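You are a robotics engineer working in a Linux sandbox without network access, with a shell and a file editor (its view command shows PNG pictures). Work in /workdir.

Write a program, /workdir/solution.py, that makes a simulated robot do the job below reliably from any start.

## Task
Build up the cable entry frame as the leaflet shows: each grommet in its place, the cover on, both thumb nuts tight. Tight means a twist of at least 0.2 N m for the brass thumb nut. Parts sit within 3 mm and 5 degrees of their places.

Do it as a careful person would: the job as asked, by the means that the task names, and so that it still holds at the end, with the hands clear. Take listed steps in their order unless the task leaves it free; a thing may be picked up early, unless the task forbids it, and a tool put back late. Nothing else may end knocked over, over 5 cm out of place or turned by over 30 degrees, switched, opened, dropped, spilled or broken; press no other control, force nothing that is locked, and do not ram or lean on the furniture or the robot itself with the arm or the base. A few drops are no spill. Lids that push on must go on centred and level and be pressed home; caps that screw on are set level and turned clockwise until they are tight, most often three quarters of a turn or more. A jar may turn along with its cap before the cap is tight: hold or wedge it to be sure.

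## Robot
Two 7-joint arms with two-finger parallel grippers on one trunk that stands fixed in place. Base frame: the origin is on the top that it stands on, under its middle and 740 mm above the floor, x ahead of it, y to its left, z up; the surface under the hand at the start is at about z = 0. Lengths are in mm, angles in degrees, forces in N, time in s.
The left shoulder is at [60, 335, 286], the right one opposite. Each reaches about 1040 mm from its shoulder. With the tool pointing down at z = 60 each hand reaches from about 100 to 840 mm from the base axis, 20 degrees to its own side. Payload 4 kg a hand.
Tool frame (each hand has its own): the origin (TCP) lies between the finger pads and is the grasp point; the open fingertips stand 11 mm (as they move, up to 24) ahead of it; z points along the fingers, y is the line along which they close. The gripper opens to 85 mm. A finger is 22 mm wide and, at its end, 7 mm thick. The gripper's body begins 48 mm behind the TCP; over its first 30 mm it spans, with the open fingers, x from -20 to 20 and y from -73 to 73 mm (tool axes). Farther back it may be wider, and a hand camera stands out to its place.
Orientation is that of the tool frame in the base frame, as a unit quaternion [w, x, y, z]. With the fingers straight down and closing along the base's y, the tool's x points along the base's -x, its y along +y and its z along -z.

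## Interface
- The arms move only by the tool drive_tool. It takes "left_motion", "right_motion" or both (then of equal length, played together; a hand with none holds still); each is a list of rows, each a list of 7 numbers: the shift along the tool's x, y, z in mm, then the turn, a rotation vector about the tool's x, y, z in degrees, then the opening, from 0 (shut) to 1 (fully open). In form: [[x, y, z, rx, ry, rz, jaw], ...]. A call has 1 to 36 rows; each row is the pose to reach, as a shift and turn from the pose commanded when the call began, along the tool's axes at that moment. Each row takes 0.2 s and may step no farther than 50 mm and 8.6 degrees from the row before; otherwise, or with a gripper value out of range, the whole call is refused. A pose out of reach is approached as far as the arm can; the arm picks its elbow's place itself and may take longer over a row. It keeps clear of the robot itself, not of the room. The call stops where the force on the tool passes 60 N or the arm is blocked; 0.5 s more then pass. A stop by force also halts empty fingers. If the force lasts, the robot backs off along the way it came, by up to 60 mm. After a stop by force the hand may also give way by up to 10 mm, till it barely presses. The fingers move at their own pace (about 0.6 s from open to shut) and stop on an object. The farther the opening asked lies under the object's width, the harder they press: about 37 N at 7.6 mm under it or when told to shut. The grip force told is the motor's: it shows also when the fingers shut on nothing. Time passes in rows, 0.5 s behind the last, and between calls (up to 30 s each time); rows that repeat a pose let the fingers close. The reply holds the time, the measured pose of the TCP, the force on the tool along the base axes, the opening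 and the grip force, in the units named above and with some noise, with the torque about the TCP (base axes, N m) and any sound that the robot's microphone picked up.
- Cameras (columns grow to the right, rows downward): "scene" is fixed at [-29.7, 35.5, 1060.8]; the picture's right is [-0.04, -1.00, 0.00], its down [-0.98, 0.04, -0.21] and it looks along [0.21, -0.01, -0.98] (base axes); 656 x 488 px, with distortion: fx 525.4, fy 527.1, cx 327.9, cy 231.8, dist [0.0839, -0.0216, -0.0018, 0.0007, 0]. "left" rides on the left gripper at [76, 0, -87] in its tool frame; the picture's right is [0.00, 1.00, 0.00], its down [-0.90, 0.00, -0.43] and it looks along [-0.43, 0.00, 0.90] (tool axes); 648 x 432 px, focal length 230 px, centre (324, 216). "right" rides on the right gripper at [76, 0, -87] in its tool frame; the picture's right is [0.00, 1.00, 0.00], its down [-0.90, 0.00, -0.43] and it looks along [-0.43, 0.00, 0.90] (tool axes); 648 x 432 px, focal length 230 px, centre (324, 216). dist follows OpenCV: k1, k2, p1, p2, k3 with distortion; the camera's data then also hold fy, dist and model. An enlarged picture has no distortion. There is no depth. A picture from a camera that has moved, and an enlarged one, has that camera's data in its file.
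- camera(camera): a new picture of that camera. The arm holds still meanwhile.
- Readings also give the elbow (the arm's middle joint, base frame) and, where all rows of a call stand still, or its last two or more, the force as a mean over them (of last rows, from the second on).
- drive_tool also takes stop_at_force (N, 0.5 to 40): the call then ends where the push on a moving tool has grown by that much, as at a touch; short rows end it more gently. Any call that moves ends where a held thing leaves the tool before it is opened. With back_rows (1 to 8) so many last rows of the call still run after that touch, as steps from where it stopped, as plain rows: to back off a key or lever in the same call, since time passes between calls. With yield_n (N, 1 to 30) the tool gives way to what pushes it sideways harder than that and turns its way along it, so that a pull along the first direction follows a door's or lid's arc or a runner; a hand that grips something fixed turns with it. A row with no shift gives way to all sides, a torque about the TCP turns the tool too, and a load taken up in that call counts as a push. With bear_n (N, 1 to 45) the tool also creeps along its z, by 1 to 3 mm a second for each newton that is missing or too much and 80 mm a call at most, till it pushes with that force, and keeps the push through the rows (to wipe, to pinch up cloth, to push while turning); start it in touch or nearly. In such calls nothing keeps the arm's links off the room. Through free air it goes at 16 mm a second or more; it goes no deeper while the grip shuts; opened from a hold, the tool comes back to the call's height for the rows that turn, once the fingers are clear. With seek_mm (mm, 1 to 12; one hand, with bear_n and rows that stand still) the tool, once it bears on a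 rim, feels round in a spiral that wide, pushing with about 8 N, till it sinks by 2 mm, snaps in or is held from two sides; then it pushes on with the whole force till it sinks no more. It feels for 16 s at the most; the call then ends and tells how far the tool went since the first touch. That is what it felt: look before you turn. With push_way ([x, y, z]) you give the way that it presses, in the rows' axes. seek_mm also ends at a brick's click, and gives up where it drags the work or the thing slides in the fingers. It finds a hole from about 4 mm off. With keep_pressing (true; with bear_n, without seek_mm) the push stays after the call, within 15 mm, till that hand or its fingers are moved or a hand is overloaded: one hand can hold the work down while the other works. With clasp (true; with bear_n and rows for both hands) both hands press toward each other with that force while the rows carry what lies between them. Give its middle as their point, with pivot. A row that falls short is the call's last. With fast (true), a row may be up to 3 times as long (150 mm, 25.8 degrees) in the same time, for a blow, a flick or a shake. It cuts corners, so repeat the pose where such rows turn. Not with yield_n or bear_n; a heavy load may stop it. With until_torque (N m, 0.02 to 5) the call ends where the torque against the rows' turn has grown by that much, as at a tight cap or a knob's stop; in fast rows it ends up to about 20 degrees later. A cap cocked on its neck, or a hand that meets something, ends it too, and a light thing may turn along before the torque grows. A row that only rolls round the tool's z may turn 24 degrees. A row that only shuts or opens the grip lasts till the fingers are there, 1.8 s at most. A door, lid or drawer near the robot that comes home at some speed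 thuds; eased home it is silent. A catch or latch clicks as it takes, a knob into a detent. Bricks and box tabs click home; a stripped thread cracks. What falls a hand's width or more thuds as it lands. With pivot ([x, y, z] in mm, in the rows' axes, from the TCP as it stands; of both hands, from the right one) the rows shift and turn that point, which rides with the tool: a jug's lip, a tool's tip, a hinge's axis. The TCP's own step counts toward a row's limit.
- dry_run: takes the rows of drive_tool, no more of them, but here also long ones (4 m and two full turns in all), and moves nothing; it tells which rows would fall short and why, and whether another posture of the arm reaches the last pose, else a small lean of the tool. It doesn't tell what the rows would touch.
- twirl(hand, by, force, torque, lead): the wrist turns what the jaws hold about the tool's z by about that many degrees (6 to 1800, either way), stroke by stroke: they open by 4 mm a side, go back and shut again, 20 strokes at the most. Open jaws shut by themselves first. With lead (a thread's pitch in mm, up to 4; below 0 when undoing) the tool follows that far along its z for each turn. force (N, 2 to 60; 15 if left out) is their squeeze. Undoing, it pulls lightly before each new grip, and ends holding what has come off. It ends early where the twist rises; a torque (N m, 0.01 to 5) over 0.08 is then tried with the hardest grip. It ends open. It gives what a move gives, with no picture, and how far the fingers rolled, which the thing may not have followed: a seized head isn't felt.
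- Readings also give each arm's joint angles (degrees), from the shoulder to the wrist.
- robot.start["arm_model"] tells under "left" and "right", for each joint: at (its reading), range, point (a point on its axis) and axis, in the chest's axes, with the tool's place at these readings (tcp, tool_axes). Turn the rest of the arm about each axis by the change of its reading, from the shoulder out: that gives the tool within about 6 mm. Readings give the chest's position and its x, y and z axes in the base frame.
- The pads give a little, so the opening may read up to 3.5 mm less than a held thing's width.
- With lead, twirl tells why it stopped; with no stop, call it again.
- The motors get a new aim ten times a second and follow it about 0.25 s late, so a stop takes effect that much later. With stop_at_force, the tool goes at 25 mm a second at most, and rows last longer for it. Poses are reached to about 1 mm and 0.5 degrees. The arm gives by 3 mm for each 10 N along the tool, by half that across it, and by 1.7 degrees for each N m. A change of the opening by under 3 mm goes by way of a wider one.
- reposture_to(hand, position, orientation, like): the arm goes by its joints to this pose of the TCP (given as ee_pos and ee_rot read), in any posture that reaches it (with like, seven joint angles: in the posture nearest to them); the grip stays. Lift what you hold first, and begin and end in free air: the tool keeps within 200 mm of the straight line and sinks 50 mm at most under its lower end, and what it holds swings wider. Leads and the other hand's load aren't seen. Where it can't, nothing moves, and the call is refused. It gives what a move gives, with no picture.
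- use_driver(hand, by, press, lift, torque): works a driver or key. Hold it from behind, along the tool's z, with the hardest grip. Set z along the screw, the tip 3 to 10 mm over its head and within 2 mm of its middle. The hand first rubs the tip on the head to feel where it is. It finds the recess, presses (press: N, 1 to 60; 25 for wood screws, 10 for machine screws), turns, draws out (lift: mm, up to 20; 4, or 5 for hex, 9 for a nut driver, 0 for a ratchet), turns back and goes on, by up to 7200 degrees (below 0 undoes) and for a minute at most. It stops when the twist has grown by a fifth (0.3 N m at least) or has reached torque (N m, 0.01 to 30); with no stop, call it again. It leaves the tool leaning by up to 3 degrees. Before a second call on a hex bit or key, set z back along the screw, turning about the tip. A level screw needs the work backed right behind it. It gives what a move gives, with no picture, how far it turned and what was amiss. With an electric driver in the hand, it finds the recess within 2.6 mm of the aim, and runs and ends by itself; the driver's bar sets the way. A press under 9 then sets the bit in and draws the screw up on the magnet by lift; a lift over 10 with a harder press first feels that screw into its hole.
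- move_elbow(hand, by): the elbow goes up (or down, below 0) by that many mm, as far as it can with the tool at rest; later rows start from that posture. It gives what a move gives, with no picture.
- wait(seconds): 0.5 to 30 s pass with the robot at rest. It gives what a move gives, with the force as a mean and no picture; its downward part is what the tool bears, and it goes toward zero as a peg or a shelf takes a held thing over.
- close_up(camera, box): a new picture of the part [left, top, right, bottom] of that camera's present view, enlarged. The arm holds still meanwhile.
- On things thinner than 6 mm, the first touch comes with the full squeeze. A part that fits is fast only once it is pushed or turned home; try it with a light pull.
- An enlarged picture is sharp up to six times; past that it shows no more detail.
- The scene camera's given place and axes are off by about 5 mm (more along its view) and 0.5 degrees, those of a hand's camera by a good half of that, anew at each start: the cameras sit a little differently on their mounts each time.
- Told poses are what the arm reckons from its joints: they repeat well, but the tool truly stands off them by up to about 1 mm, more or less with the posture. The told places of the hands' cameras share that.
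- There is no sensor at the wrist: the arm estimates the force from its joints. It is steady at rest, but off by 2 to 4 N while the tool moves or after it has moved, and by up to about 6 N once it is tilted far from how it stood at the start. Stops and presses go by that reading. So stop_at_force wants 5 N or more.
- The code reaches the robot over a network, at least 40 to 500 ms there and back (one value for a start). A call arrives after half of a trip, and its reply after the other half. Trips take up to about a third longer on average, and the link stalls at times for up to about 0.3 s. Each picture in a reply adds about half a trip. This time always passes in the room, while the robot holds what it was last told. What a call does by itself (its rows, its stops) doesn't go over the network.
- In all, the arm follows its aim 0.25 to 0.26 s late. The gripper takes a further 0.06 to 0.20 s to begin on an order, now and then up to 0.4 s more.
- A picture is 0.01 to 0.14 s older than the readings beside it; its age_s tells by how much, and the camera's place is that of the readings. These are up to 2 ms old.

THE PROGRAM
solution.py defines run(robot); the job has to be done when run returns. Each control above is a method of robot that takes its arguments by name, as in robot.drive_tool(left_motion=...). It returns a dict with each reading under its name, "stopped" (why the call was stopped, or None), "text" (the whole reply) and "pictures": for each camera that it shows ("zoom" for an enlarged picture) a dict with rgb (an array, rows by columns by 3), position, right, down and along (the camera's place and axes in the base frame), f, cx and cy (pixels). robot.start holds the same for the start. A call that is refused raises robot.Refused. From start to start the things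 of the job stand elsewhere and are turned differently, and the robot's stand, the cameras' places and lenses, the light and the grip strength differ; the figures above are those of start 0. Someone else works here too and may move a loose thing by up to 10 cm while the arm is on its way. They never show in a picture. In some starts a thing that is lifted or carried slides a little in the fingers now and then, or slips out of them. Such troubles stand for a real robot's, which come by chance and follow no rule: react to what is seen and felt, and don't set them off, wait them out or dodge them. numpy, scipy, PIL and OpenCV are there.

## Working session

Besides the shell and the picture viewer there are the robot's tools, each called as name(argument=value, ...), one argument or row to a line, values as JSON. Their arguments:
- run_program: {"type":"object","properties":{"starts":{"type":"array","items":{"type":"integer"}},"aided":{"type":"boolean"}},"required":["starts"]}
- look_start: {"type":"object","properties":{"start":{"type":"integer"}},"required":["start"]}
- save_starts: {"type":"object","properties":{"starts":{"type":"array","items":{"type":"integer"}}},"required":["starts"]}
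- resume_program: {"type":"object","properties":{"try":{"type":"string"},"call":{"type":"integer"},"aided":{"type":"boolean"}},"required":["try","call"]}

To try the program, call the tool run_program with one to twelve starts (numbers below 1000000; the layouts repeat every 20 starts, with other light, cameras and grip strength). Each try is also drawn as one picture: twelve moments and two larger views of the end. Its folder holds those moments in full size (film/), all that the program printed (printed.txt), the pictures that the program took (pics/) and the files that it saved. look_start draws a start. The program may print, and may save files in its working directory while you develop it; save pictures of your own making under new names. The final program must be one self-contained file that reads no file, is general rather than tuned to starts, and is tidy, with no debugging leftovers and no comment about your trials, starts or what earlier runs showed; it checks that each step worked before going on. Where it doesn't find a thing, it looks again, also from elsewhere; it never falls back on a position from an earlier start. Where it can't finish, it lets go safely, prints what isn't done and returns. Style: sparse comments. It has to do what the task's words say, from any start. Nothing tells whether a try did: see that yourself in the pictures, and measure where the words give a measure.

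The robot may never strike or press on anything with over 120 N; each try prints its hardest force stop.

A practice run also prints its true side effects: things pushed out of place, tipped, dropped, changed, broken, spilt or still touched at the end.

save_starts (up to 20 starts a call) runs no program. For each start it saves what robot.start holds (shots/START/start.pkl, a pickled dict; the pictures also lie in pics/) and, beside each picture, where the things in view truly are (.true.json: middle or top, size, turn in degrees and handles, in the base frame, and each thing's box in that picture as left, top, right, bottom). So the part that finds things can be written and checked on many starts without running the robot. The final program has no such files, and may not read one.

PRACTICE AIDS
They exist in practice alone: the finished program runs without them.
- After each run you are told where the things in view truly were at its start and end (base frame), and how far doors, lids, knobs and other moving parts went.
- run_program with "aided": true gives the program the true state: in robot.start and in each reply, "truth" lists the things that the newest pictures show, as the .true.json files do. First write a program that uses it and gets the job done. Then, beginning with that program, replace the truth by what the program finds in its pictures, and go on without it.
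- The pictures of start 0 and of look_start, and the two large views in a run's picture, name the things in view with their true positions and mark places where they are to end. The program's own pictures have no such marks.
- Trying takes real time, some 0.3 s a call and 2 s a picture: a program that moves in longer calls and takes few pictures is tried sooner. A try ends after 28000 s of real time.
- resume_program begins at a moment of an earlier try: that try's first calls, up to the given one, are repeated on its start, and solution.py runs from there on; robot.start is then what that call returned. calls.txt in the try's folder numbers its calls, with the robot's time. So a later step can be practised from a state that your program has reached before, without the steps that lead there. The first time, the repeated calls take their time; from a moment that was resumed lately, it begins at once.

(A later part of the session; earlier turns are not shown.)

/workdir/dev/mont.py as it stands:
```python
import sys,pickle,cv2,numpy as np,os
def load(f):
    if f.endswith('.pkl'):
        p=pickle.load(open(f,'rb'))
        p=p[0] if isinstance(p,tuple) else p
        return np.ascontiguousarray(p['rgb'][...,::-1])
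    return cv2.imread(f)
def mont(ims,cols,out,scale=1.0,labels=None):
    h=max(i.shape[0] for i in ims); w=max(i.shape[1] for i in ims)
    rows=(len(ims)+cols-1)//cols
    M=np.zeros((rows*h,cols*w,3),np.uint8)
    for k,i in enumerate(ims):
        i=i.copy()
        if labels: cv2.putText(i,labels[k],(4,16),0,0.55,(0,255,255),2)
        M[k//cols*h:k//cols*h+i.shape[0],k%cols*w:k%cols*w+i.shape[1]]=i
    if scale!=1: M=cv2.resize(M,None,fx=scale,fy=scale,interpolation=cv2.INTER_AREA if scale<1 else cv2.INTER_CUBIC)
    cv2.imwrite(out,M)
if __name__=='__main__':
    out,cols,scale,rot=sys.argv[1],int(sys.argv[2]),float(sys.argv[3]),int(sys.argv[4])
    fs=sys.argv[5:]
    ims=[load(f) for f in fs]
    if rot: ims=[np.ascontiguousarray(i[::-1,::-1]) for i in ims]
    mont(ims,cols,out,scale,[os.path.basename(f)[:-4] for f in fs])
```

run_program(
  starts=[0],
)

```text
start 0: the program ran to its end; ended at 94 s after 115 calls; force stops 0; side effects: none; picture: runs/004_start0/film.png
truly, at the start (base frame, mm): grey grommet middle [416.0, -6.0, 12.0], turned -115.0 degrees; blue grommet middle [438.0, 371.0, 12.0], turned -111.0 degrees; black grommet middle [400.0, 114.0, 12.0], turned -34.0 degrees; grey grommet middle [159.0, 37.0, 12.0], turned 43.0 degrees; red grommet middle [230.0, 71.0, 12.0], turned 86.0 degrees; green grommet middle [205.0, 213.0, 12.0], turned -19.0 degrees; red grommet middle [167.0, 98.0, 12.0], turned 165.0 degrees; grey grommet middle [386.0, 454.0, 12.0], turned 87.0 degrees; blue grommet middle [218.0, 124.0, 12.0], turned 89.0 degrees; black grommet middle [141.0, -108.0, 12.0], turned 157.0 degrees; frame cover middle [570.0, 321.0, 7.0], turned 163.0 degrees; brass thumb nut middle [403.0, 47.0, 8.0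], turned 91.0 degrees; brass thumb nut middle [261.0, -142.0, 12.0], turned -108.0 degrees; leaflet middle [556.0, 36.0, 133.0], turned -89.0 degrees; white parts tray middle [318.0, -189.0, 6.0], turned -90.0 degrees; white parts tray middle [310.0, 325.0, 6.0], turned -90.0 degrees
truly, at the end (base frame, mm): grey grommet middle [416.0, -6.0, 12.0], turned -115.0 degrees; blue grommet middle [438.0, 371.0, 12.0], turned -111.0 degrees; black grommet middle [400.0, 114.0, 12.0], turned -34.0 degrees; grey grommet middle [159.0, 37.0, 12.0], turned 43.0 degrees; red grommet middle [230.0, 71.0, 12.0], turned 86.0 degrees; green grommet middle [205.0, 213.0, 12.0], turned -19.0 degrees; red grommet middle [167.0, 98.0, 12.0], turned 165.0 degrees; grey grommet middle [386.0, 454.0, 12.0], turned 87.0 degrees; blue grommet middle [218.0, 124.0, 12.0], turned 89.0 degrees; black grommet middle [141.0, -108.0, 12.0], turned 157.0 degrees; frame cover middle [570.0, 321.0, 7.0], turned 163.0 degrees; brass thumb nut middle [403.0, 47.0, 8.0], turned 91.0 degrees; brass thumb nut middle [261.0, -142.0, 12.0], turned -108.0 degrees; leaflet middle [556.0, 36.0, 133.0], turned -89.0 degrees; white parts tray middle [318.0, -189.0, 6.0], turned -90.0 degrees; white parts tray middle [310.0, 325.0, 6.0], turned -90.0 degrees
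: array([340.3,  61.7, 246.6]), 'right': array([-0.7066, -0.7076, -0.0024]), 'down': array([-0.6395,  0.6372,  0.4301]), 'along': array([-0.3029,  0.3054, -0.9027]), 'f': 993.1, 'cx': 574.6, 'cy': 190.1, 'age_s': 0.094, 'rgb': (432, 648, 3)}
zoom right_fb225 [322, 42, 472, 142] {'position': array([340.3,  61.7, 246.7]), 'right': array([-0.7066, -0.7077, -0.0025]), 'down': array([-0.6396,  0.6372,  0.4301]), 'along': array([-0.3028,  0.3054, -0.9028]), 'f': 993.1, 'cx': 8.6, 'cy': 751.7, 'age_s': 0.104, 'rgb': (432, 648, 3)}
right to [310. 126. 160.] err [-0.1 -0.2  0.1] [-0.08 -0.08 -0.  ] F [-0.7, -0.8, 0.9] open 85.0 q [47.7, 38.4, -23.2, 83.2, 16.3, 61.8, -164.1] None t 82.0 []
["right joints allow a turn about the tool's z of: [0.0, -360.0]"]
zoom right_f270 [151, 45, 496, 275] {'position': array([310.7,  49.4, 247.1]), 'right': array([-1.0e+00, -2.0e-04, -1.2e-03]), 'down': array([-6.000e-04,  9.032e-01,  4.291e-01]), 'along': array([ 9.000e-04,  4.291e-01, -9.032e-01]), 'f': 431.8, 'cx': 324.9, 'cy': 321.2, 'age_s': 0.1, 'rgb': (432, 648, 3)}
zoom right_fa270 [249, 192, 399, 292] {'position': array([310.7,  49.4, 247.1]), 'right': array([-1.0e+00, -3.0e-04, -1.2e-03]), 'down': array([-8.000e-04,  9.032e-01,  4.291e-01]), 'along': array([ 9.000e-04,  4.291e-01, -9.032e-01]), 'f': 993.1, 'cx': 324.0, 'cy': 103.7, 'age_s': 0.1, 'rgb': (432, 648, 3)}
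zoom right_fb270 [249, 6, 399, 106] {'position': array([310.7,  49.4, 247.2]), 'right': array([-1.0e+00, -5.0e-04, -1.3e-03]), 'down': array([-0.001 ,  0.9032,  0.4291]), 'along': array([ 9.000e-04,  4.291e-01, -9.032e-01]), 'f': 993.1, 'cx': 324.0, 'cy': 907.2, 'age_s': 0.11, 'rgb': (432, 648, 3)}
right to [310.  91. 250.] err [ 0.  -0.1 -0.5] [ 0.15 -0.06 -0.08] F [1.3, -1.6, 0.1] open 85.0 q [26.6, 39.6, -60.3, 80.5, 34.4, 79.2, -42.2] None t 86.6 []
right to [310.  91. 250.] err [ 0.3  0.2 -0.5] [-0.11  0.    0.23] F [-0.2, -0.6, 1.5] open 85.0 q [21.9, 55.8, -89.0, 79.9, 56.1, 94.9, 77.4] None t 90.7 []
left to [330. 170. 200.] err [-109.5 -147.4   23.8] [ -0.75  -0.9  141.46] F [-0.6, -1.9, 0.8] open 33.6 q [14.9, 22.0, -63.2, 109.4, 23.0, 62.5, -49.1] None t 92.3 []
right to [ 330. -170.  250.] err [-19.8 260.   -0.6] [-0.46  0.11 -0.11] F [-0.9, 1.1, 0.9] open 85.0 q [22.0, 55.8, -88.7, 79.7, 55.9, 95.2, 77.1] None t 93.2 []
right to [ 330. -130.  330.] err [-19.8 220.1 -80.6] [-6.046e+01  1.600e-01 -4.000e-02] F [-1.2, 0.8, 1.0] open 85.0 q [22.0, 55.8, -88.7, 79.7, 55.9, 95.2, 77.1] None t 94.0 []
```

```bash
cd /workdir; grep -v '^zoom' runs/004_start0/printed.txt | cut -c1-330; R=runs/004_start0; python3 dev/mont.py tmp/a.png 3 1 1 $R/left_fing[0234].pkl $R/left_fingz[023].pkl $R/left_fing[lr]0.pkl $R/left_fingm[234].pkl
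```

```text
right to [ 350. -330.  330.] err [-0.1  0.2  0. ] [ 0.11 -0.11  0.  ] F [-0.8, 0.7, 0.5] open 85.0 q [-72.3, 30.9, -107.8, 103.2, 29.3, 87.4, 140.4] None t 3.2 []
left to [310.  91. 200.] err [ 0.8 -0.2  0.1] [0. 0. 0.] F [0.1, 0.0, 1.5] open 85.0 q [14.3, 16.3, -36.0, 112.6, 11.7, 54.6, 124.0] None t 5.3 []
left to [310.  91. 200.] err [-0.1  0.   0. ] [ 0.    0.   -0.11] F [1.0, -0.6, 0.6] open 85.0 q [14.4, 16.2, -36.1, 112.8, 11.7, 54.5, 123.9] None t 7.7 []
left to [310.  91. 200.] err [0.  0.1 0. ] [0. 0. 0.] F [0.0, -0.7, 0.8] open 51.1 q [14.4, 16.2, -36.1, 112.8, 11.7, 54.5, 123.9] None t 10.4 []
left to [310.  91. 200.] err [0.  0.1 0. ] [0. 0. 0.] F [0.2, -0.7, 0.4] open 30.4 q [14.4, 16.2, -36.1, 112.8, 11.7, 54.5, 123.9] None t 12.7 []
left to [310.  91. 200.] err [ 0.   0.1 -0.1] [0. 0. 0.] F [0.3, -0.6, 0.8] open 20.3 q [14.4, 16.3, -36.1, 112.8, 11.7, 54.5, 123.9] None t 15.1 []
left to [310.  91. 200.] err [ 0.   0.1 -0.1] [0. 0. 0.] F [0.7, -0.2, 0.2] open 0.0 q [14.4, 16.3, -36.1, 112.8, 11.7, 54.5, 123.9] None t 17.8 []
left to [310.  91. 200.] err [-0.1  0.2 -0.2] [0. 0. 0.] F [0.7, -0.7, 0.9] open 85.0 q [14.4, 16.3, -36.1, 112.8, 11.7, 54.5, 123.9] None t 20.0 []
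left hand would fall short: row 2, 3, 4 (row 2: joint 6, 7 at its end (1 is at the shoulder); short by 2.0 mm and 58.0 degrees; another posture of the arm reaches the last pose) {'stopped': None, 'left hand would fall short': 'row 2, 3, 4 (row 2: joint 6, 7 at its end (1 is at the shoulder); short by 2.0 mm and 58.0 degrees; ano
every row is in reach
left to [345.  91. 160.] err [ 0.  -0.5 -0.1] [ 0.    0.   -0.11] F [0.8, 0.3, 1.6] open 85.0 q [14.8, 23.3, -33.2, 112.2, 16.6, 49.2, 123.2] None t 21.7 []
["left joints allow a turn about the tool's z of: [110.0, -360.0]"]
left to [334.7  66.3 160. ] err [0.05 0.25 0.2 ] [-0.15 -0.06  0.08] F [0.5, -0.6, 1.5] open 85.0 q [10.6, 27.6, -45.7, 110.5, 24.8, 51.9, 156.3] None t 24.6 []
["left joints allow a turn about the tool's z of: [70.0, -360.0]"]
left to [310.  56. 160.] err [-0.3 -0.2 -0.5] [-0.16 -0.   -0.  ] F [0.9, -0.1, 1.7] open 85.0 q [-0.1, 42.2, -75.2, 111.9, 46.1, 64.0, 175.4] None t 27.4 []
["left joints allow a turn about the tool's z of: [30.0, -360.0]"]
left to [285.3  66.3 160. ] err [ 3.35 -1.05 -0.2 ] [-0.11 -0.04  7.72] F [1.3, -0.9, 1.4] open 85.0 q [10.5, 86.2, -122.9, 115.7, 70.7, 117.4, 175.3] None t 30.0 []
["left joints allow a turn about the tool's z of: [0.0, -360.0]"]
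left to [275.  91. 160.] err [ 12.8 -26.   -0.2] [ 0.   -0.12 52.21] F [1.4, -1.0, 0.8] open 85.0 q [10.6, 86.1, -122.9, 115.8, 70.6, 117.4, 175.5] None t 31.5 []
["left joints allow a turn about the tool's z of: [0.0, -360.0]"]
left to [285.3 115.7 160. ] err [  1.65 -50.55  -0.4 ] [-5.000e-02 -1.200e-01  9.721e+01] F [0.1, -0.6, 1.6] open 85.0 q [10.7, 86.0, -122.9, 115.9, 70.5, 117.4, 175.3] None t 32.9 []
["left joints allow a turn about the tool's z of: [0.0, -360.0]"]
left to [310. 126. 160.] err [-25.  -60.6  -0.3] [-1.1000e-01 -1.1000e-01  1.4159e+02] F [1.1, -1.2, 0.9] open 85.0 q [10.8, 86.0, -122.9, 116.1, 70.3, 117.3, 175.5] None t 34.4 []
["left joints allow a turn about the tool's z of: [0.0, -360.0]"]
left to [310.  91. 250.] err [-3.4  2.7 -0.4] [ -0.69  -0.29 141.88] F [0.0, 0.2, 1.2] open 85.0 q [-11.1, 48.1, -101.9, 107.4, 47.4, 87.0, 73.4] None t 39.0 []
left to [310.  91. 250.] err [-3.6  2.4 -0.7] [ -0.45  -0.15 141.72] F [1.4, -1.0, 0.5] open 85.0 q [-8.0, 19.1, -66.4, 107.4, 19.5, 65.7, -27.1] None t 43.1 []
left to [350. 330. 330.] err [-223.9 -399.1   -1.1] [ -0.6   -0.3  141.57] F [1.3, 0.1, 1.2] open 85.0 q [38.6, 23.6, -62.6, 85.9, 21.4, 83.4, -63.3] None t 44.9 []
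right to [310.  91. 200.] err [0.1 0.  0. ] [0. 0. 0.] F [-0.9, 0.2, 0.9] open 85.0 q [27.3, 42.2, -57.5, 85.7, 36.5, 72.3, 90.8] None t 48.3 []
right to [310.  91. 200.] err [0.1 0.  0. ] [0. 0. 0.] F [-0.6, -0.3, 0.3] open 85.0 q [27.3, 42.2, -57.5, 85.7, 36.5, 72.3, 90.8] None t 50.7 []
right to [310.  91. 200.] err [0. 0. 0.] [0. 0. 0.] F [-1.3, -0.8, 0.3] open 51.1 q [27.3, 42.2, -57.5, 85.7, 36.5, 72.3, 90.8] None t 53.6 []
right to [310.  91. 200.] err [0.1 0.  0. ] [0. 0. 0.] F [-1.1, -1.2, 0.7] open 30.1 q [27.3, 42.2, -57.5, 85.7, 36.5, 72.3, 90.8] None t 56.0 []
right to [310.  91. 200.] err [0.1 0.  0. ] [0. 0. 0.] F [-1.5, -0.8, 0.1] open 19.9 q [27.3, 42.2, -57.5, 85.7, 36.5, 72.3, 90.8] None t 58.5 []
right to [310.  91. 200.] err [ 0.   0.  -0.1] [0. 0. 0.] F [-2.1, -1.0, 0.0] open 0.0 q [27.3, 42.2, -57.5, 85.7, 36.5, 72.3, 90.8] None t 61.1 []
right to [310.  91. 200.] err [ 0.   0.  -0.1] [0.   0.   0.11] F [-2.6, -1.2, -0.2] open 85.0 q [27.3, 42.2, -57.5, 85.7, 36.5, 72.3, 90.8] None t 63.2 []
right hand would fall short: row 4 (row 4: the arm would meet the other arm; short by 0.0 mm and 56.0 degrees; another posture of the arm reaches the last pose) {'stopped': None, 'right hand would fall short': 'row 4 (row 4: the arm would meet the other arm; short by 0.0 mm and 56.0 degrees; another posture of the arm reaches th
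every row is in reach
right to [345.  91. 160.] err [0.  0.1 0.2] [0. 0. 0.] F [-2.1, -0.6, -0.4] open 85.0 q [26.2, 46.7, -54.9, 85.1, 39.6, 69.0, 93.0] None t 64.9 []
["right joints allow a turn about the tool's z of: [170.0, -100.0]"]
right to [334.7  66.3 160. ] err [ 0.05 -0.45 -0.3 ] [-0.19 -0.17  0.08] F [-1.0, -0.6, 0.5] open 85.0 q [28.0, 39.8, -45.4, 91.0, 31.1, 62.5, 53.6] None t 67.7 []
["right joints allow a turn about the tool's z of: [120.0, -150.0]"]
right to [310.  56. 160.] err [ 0.6  0.2 -0.4] [-0.08  0.08 -0.08] F [-1.1, -0.5, 0.2] open 85.0 q [34.8, 33.8, -34.0, 95.7, 21.7, 57.2, 13.7] None t 70.6 []
["right joints allow a turn about the tool's z of: [60.0, -200.0]"]
right to [285.3  66.3 160. ] err [ 0.05  0.25 -0.1 ] [ 0.04 -0.11  0.03] F [-0.3, -0.3, 1.2] open 85.0 q [43.7, 31.2, -24.7, 96.9, 15.3, 55.2, -29.0] None t 73.5 []
["right joints allow a turn about the tool's z of: [0.0, -250.0]"]
right to [275.  91. 160.] err [ 0.3 -0.1 -0.4] [ 0.11  0.   -0.  ] F [-1.8, -0.6, 0.5] open 85.0 q [43.7, 34.2, -29.8, 93.3, 19.4, 57.6, -79.7] None t 76.3 []
["right joints allow a turn about the tool's z of: [0.0, -290.0]"]
right to [285.3 115.7 160. ] err [-0.05 -0.05 -0.4 ] [-0.04 -0.11  0.08] F [-0.6, 0.6, 1.6] open 85.0 q [46.8, 36.7, -26.8, 87.8, 18.3, 59.9, -123.1] None t 79.2 []
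["right joints allow a turn about the tool's z of: [0.0, -340.0]"]
right to [310. 126. 160.] err [-0.1 -0.2  0.1] [-0.08 -0.08 -0.  ] F [-0.7, -0.8, 0.9] open 85.0 q [47.7, 38.4, -23.2, 83.2, 16.3, 61.8, -164.1] None t 82.0 []
["right joints allow a turn about the tool's z of: [0.0, -360.0]"]
right to [310.  91. 250.] err [ 0.  -0.1 -0.5] [ 0.15 -0.06 -0.08] F [1.3, -1.6, 0.1] open 85.0 q [26.6, 39.6, -60.3, 80.5, 34.4, 79.2, -42.2] None t 86.6 []
right to [310.  91. 250.] err [ 0.3  0.2 -0.5] [-0.11  0.    0.23] F [-0.2, -0.6, 1.5] open 85.0 q [21.9, 55.8, -89.0, 79.9, 56.1, 94.9, 77.4] None t 90.7 []
left to [330. 170. 200.] err [-109.5 -147.4   23.8] [ -0.75  -0.9  141.46] F [-0.6, -1.9, 0.8] open 33.6 q [14.9, 22.0, -63.2, 109.4, 23.0, 62.5, -49.1] None t 92.3 []
right to [ 330. -170.  250.] err [-19.8 260.   -0.6] [-0.46  0.11 -0.11] F [-0.9, 1.1, 0.9] open 85.0 q [22.0, 55.8, -88.7, 79.7, 55.9, 95.2, 77.1] None t 93.2 []
right to [ 330. -130.  330.] err [-19.8 220.1 -80.6] [-6.046e+01  1.600e-01 -4.000e-02] F [-1.2, 0.8, 1.0] open 85.0 q [22.0, 55.8, -88.7, 79.7, 55.9, 95.2, 77.1] None t 94.0 []
```

View /workdir/tmp/a.png

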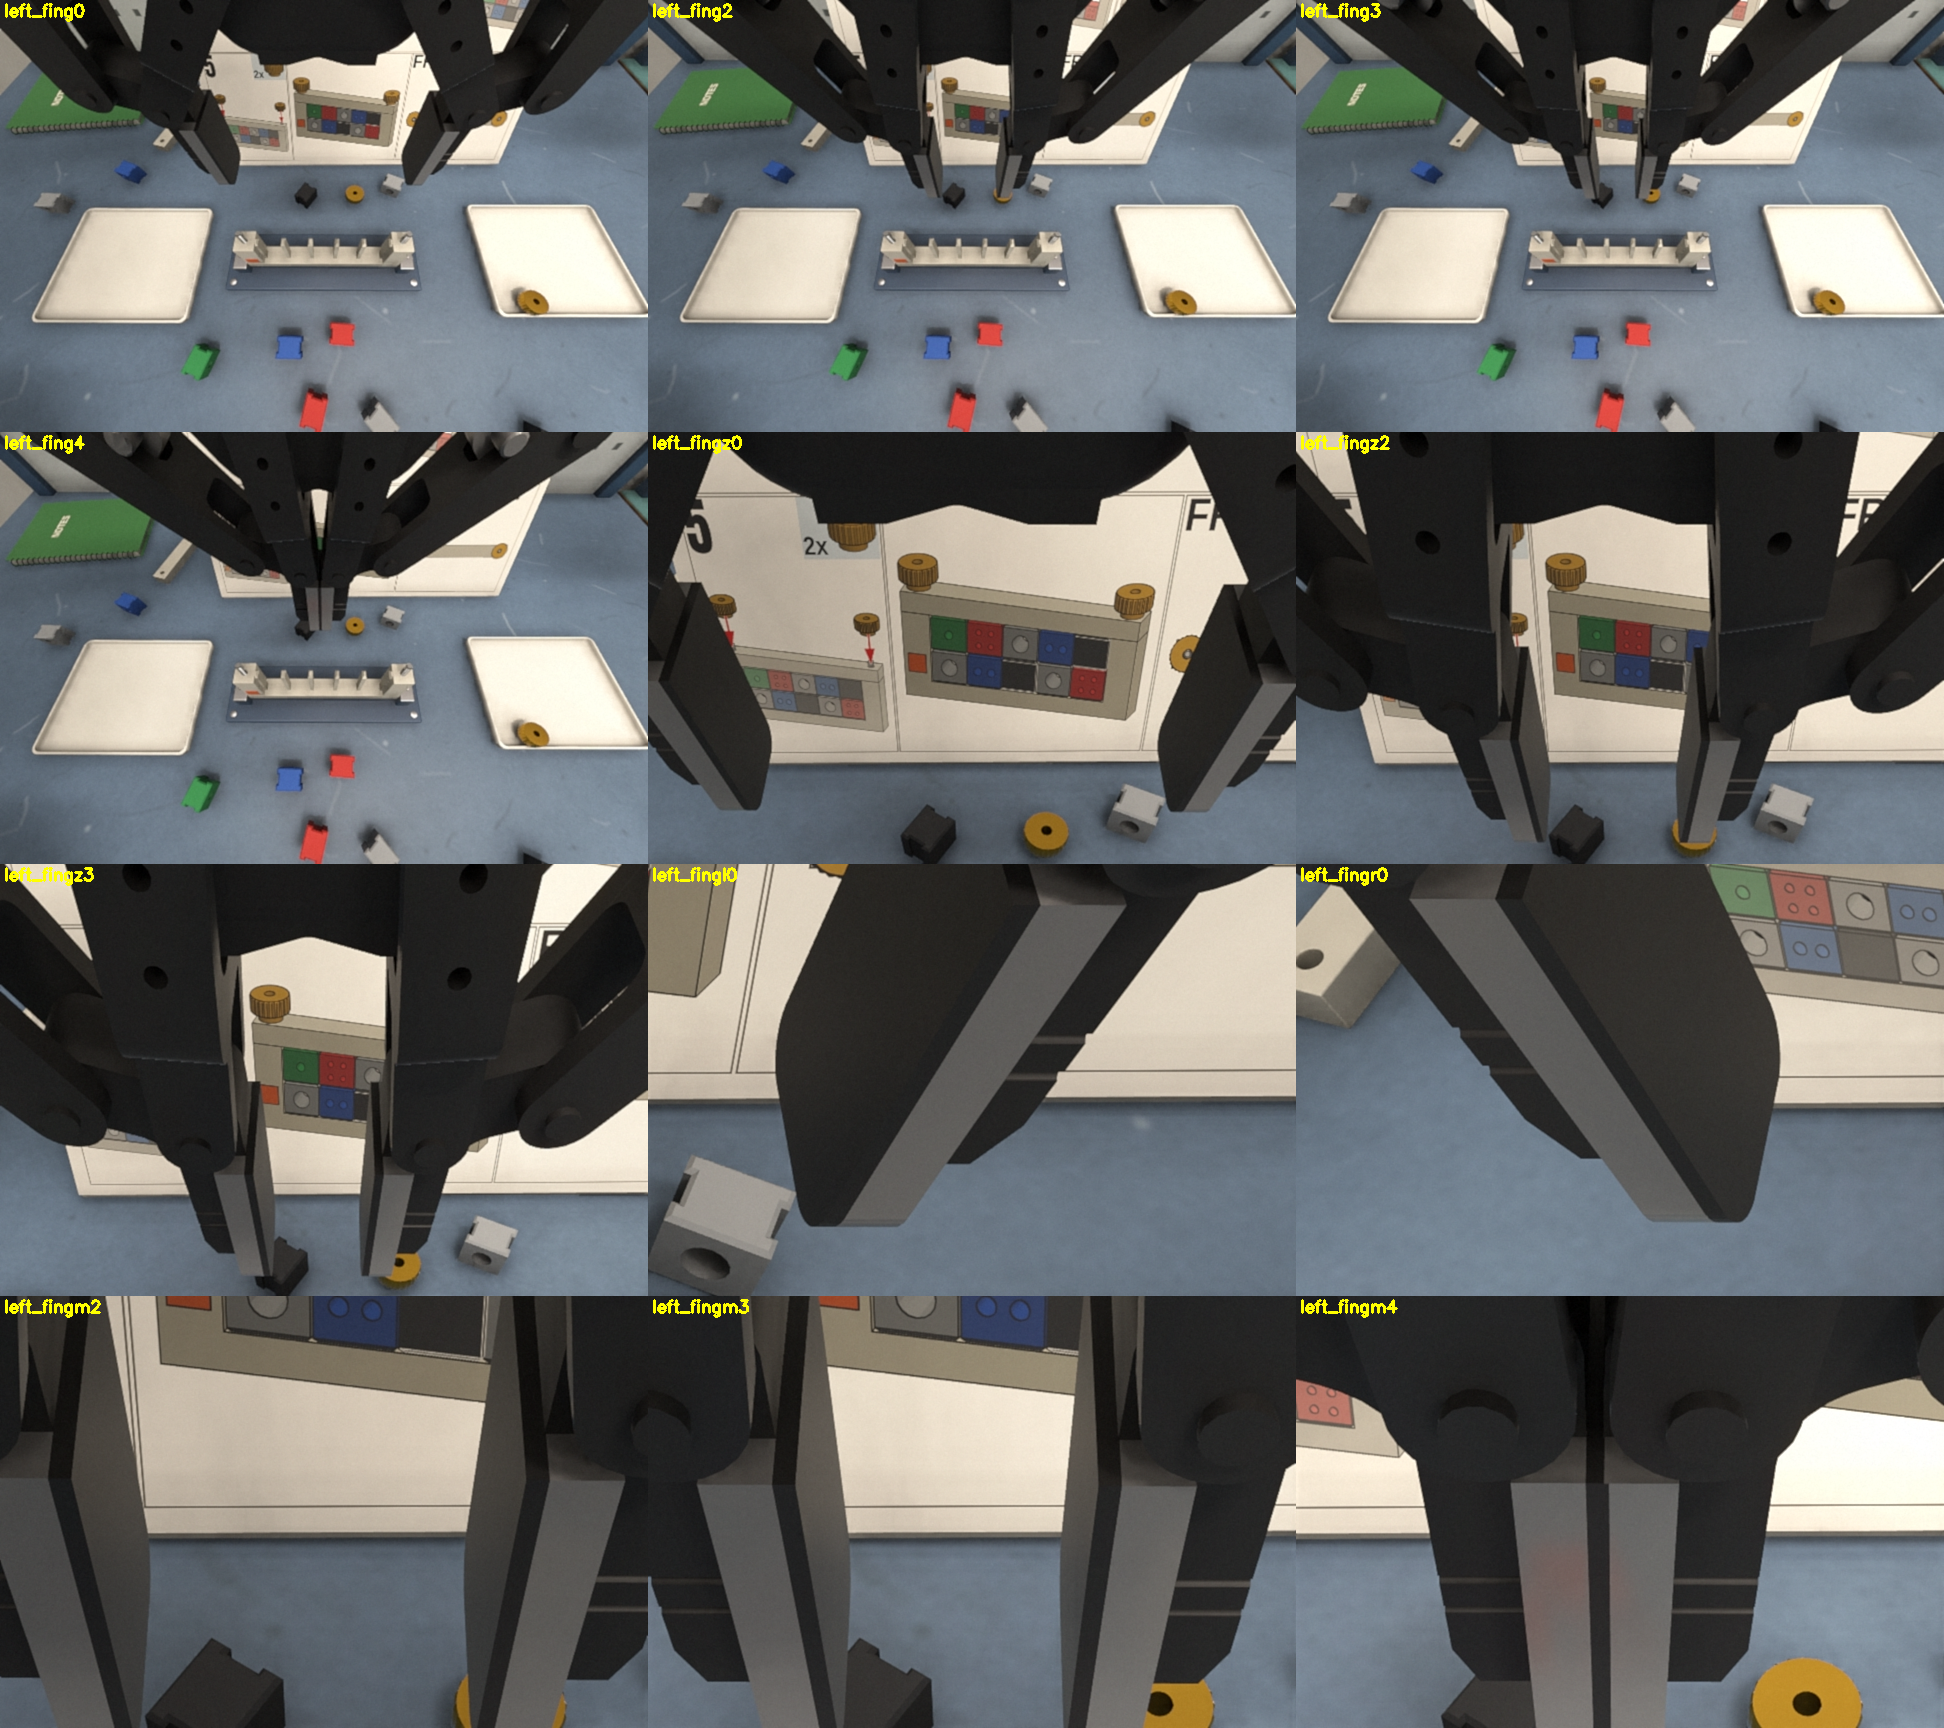

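View /workdir/runs/004_start0/film.png

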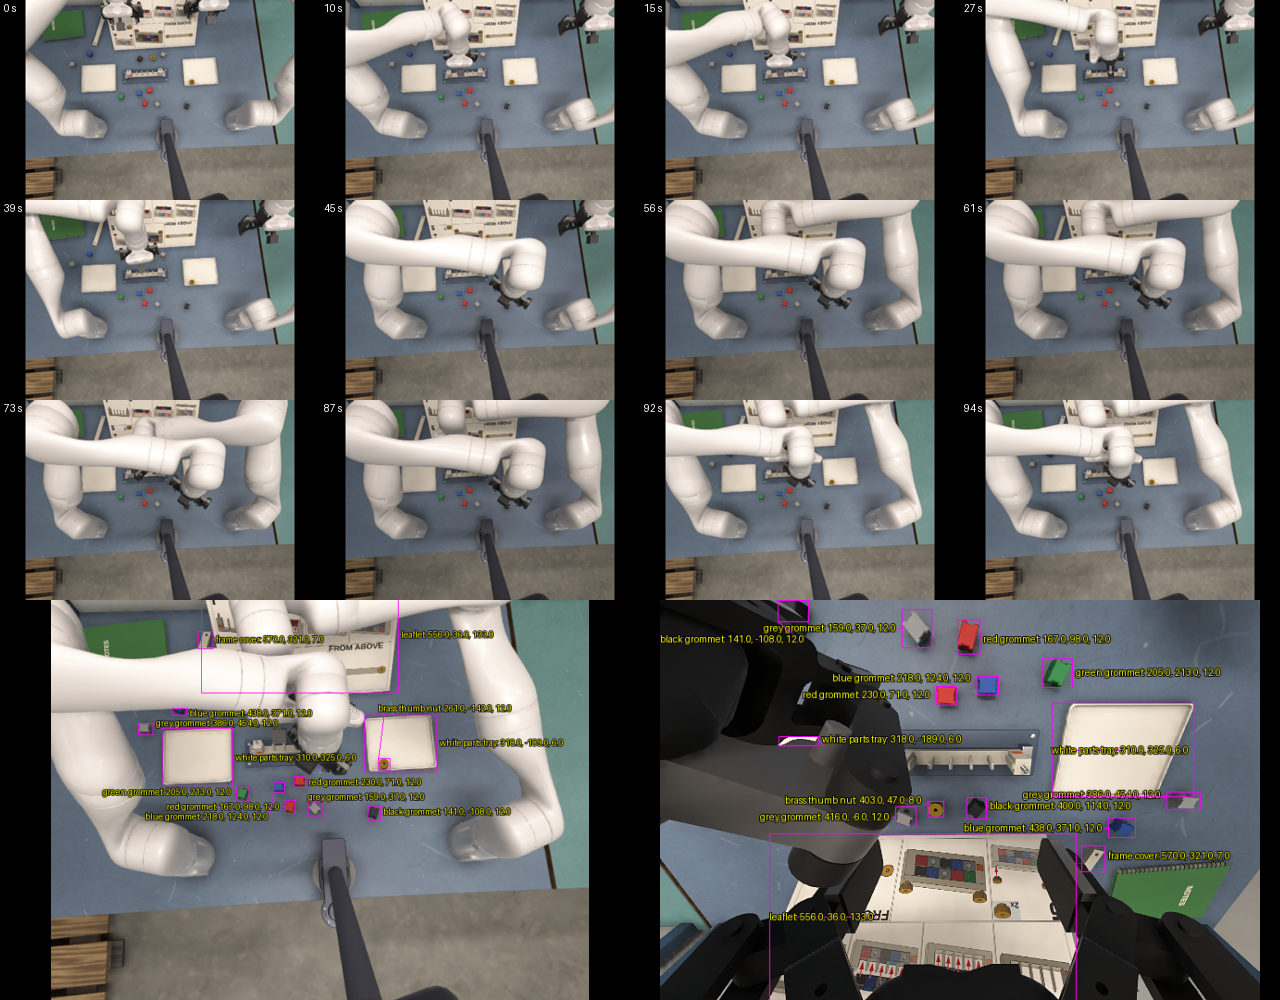

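```bash
cd /workdir; python3 - <<'E'
import pickle,numpy as np,glob
from scipy.spatial.transform import Rotation as Rot
np.set_printoptions(precision=3,suppress=True)
def qm(q): return Rot.from_quat([q[1],q[2],q[3],q[0]]).as_matrix()
for i in range(10):
    s=pickle.load(open(f'shots/{i}/start.pkl','rb'))
    o=[]
    for h in('left','right'):
        p=s['pictures'][h];R=qm(s[h+'_ee_rot'])
        o+=[R.T@(p['position']-s[h+'_ee_pos']),R.T@p['along'],R.T@p['right'],p['f']]
    print(i,*o)
for h in('left','right'):
  for f in sorted(glob.glob(f'runs/004_start0/{h}_f[0-9]*.pkl'))+[f'runs/004_start0/{h}_fing{k}.pkl' for k in (0,3)]:
    p,s=pickle.load(open(f,'rb'));R=qm(s[h+'_ee_rot'])
    print(f,R.T@(p['position']-s[h+'_ee_pos']),R.T@p['along'],R.T@p['right'])
E
R=runs/004_start0; python3 dev/mont.py tmp/a.png 3 1 1 $R/right_f{,a,b}45.pkl $R/right_f{,a,b}90.pkl $R/right_f{,a,b}180.pkl
```

```text
0 [ 76.5   0.  -86.4] [-0.43   0.     0.903] [-0.002  1.    -0.001] 229.9 [ 75.2  -0.2 -86.8] [-0.43   0.001  0.903] [-0.001  1.    -0.001] 229.9
1 [ 76.5  -0.3 -86.5] [-0.431 -0.     0.902] [0.    1.    0.001] 229.9 [ 76.426   1.5   -86.953] [-0.43  -0.     0.903] [0. 1. 0.] 229.9
2 [ 76.2  -0.4 -86.5] [-0.43   0.001  0.903] [ 0.     1.    -0.001] 229.9 [ 76.674   0.874 -86.745] [-0.431 -0.     0.902] [-0.001  1.    -0.   ] 229.9
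3 [ 76.     -0.228 -86.101] [-0.429  0.001  0.903] [ 0.002  1.    -0.001] 229.9 [ 75.201  -0.25  -87.   ] [-0.43   0.001  0.903] [ 0.001  1.    -0.001] 229.9
4 [ 76.2  -0.2 -86.5] [-0.429  0.001  0.903] [0.001 1.    0.   ] 229.9 [ 76.7   0.9 -87. ] [-0.428 -0.     0.904] [0.001 1.    0.001] 229.9
5 [ 76.2    -0.048 -86.5  ] [-0.429  0.     0.903] [0.001 1.    0.   ] 229.9 [ 77.072   0.88  -86.948] [-0.43   0.001  0.903] [ 0.     1.    -0.001] 229.9
6 [ 76.099  -0.304 -86.3  ] [-0.431 -0.     0.902] [0.001 1.    0.001] 229.9 [ 75.4  -0.1 -87.1] [-0.431 -0.001  0.902] [-0.     1.     0.001] 229.9
7 [ 76.6  -0.1 -86.4] [-0.431 -0.001  0.902] [-0.     1.     0.001] 229.9 [ 75.327  -0.927 -86.653] [-0.43  -0.001  0.903] [-0.001  1.     0.001] 229.9
8 [ 76.6   0.1 -86.5] [-0.43  -0.002  0.903] [-0.003  1.     0.001] 229.9 [ 75.3   0.3 -86.8] [-0.43  -0.002  0.903] [-0.002  1.     0.001] 229.9
9 [ 76.6  -0.1 -86.4] [-0.431  0.001  0.902] [-0.     1.    -0.001] 229.9 [ 75.498  -0.951 -86.9  ] [-0.431  0.001  0.902] [ 0.  1. -0.] 229.9
runs/004_start0/left_f0.pkl [ 76.5    -0.053 -86.9  ] [-0.43   0.001  0.903] [ 0.     1.    -0.001]
runs/004_start0/left_f135.pkl [ 75.826   0.312 -86.767] [-0.427 -0.002  0.904] [-0.002  1.     0.001]
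runs/004_start0/left_f180.pkl [ 76.241  -0.209 -86.663] [-0.429 -0.001  0.903] [-0.001  1.    -0.   ]
runs/004_start0/left_f225.pkl [ 76.101  -0.226 -86.764] [-0.429 -0.001  0.903] [-0.002  1.    -0.   ]
runs/004_start0/left_f270.pkl [ 76.401  -0.011 -86.463] [-0.429  0.001  0.903] [ 0.  1. -0.]
runs/004_start0/left_f45.pkl [ 76.283  -0.414 -86.599] [-0.43  -0.001  0.903] [-0.001  1.     0.001]
runs/004_start0/left_f90.pkl [ 76.255   0.2   -86.616] [-0.429 -0.001  0.903] [-0.001  1.     0.001]
runs/004_start0/left_fing0.pkl [ 76.5     0.047 -86.7  ] [-0.43   0.001  0.903] [-0.     1.    -0.001]
runs/004_start0/left_fing3.pkl [ 76.5   0.1 -86.7] [-0.43  -0.     0.903] [-0.002  1.    -0.001]
runs/004_start0/right_f0.pkl [ 75.4  -0.5 -86.7] [-0.43   0.001  0.903] [-0.     1.    -0.001]
runs/004_start0/right_f135.pkl [ 77.235   1.094 -86.757] [-0.43  -0.003  0.903] [-0.001  1.     0.003]
runs/004_start0/right_f180.pkl [ 77.6     0.026 -87.   ] [-0.43  -0.     0.903] [-0.  1.  0.]
runs/004_start0/right_f225.pkl [ 77.377  -0.669 -86.757] [-0.432 -0.002  0.902] [-0.001  1.     0.001]
runs/004_start0/right_f270.pkl [ 76.523  -0.923 -86.891] [-0.43   0.     0.903] [ 0.  1. -0.]
runs/004_start0/right_f45.pkl [ 74.989   0.499 -87.036] [-0.428  0.001  0.904] [ 0.     1.    -0.001]
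runs/004_start0/right_f90.pkl [ 75.678   0.87  -87.108] [-0.428 -0.001  0.904] [-0.001  1.     0.   ]
runs/004_start0/right_fing0.pkl [ 75.3  -0.5 -86.8] [-0.43   0.001  0.903] [ 0.     1.    -0.001]
runs/004_start0/right_fing3.pkl [ 75.3  -0.5 -86.7] [-0.43   0.001  0.903] [ 0.     1.    -0.001]
```

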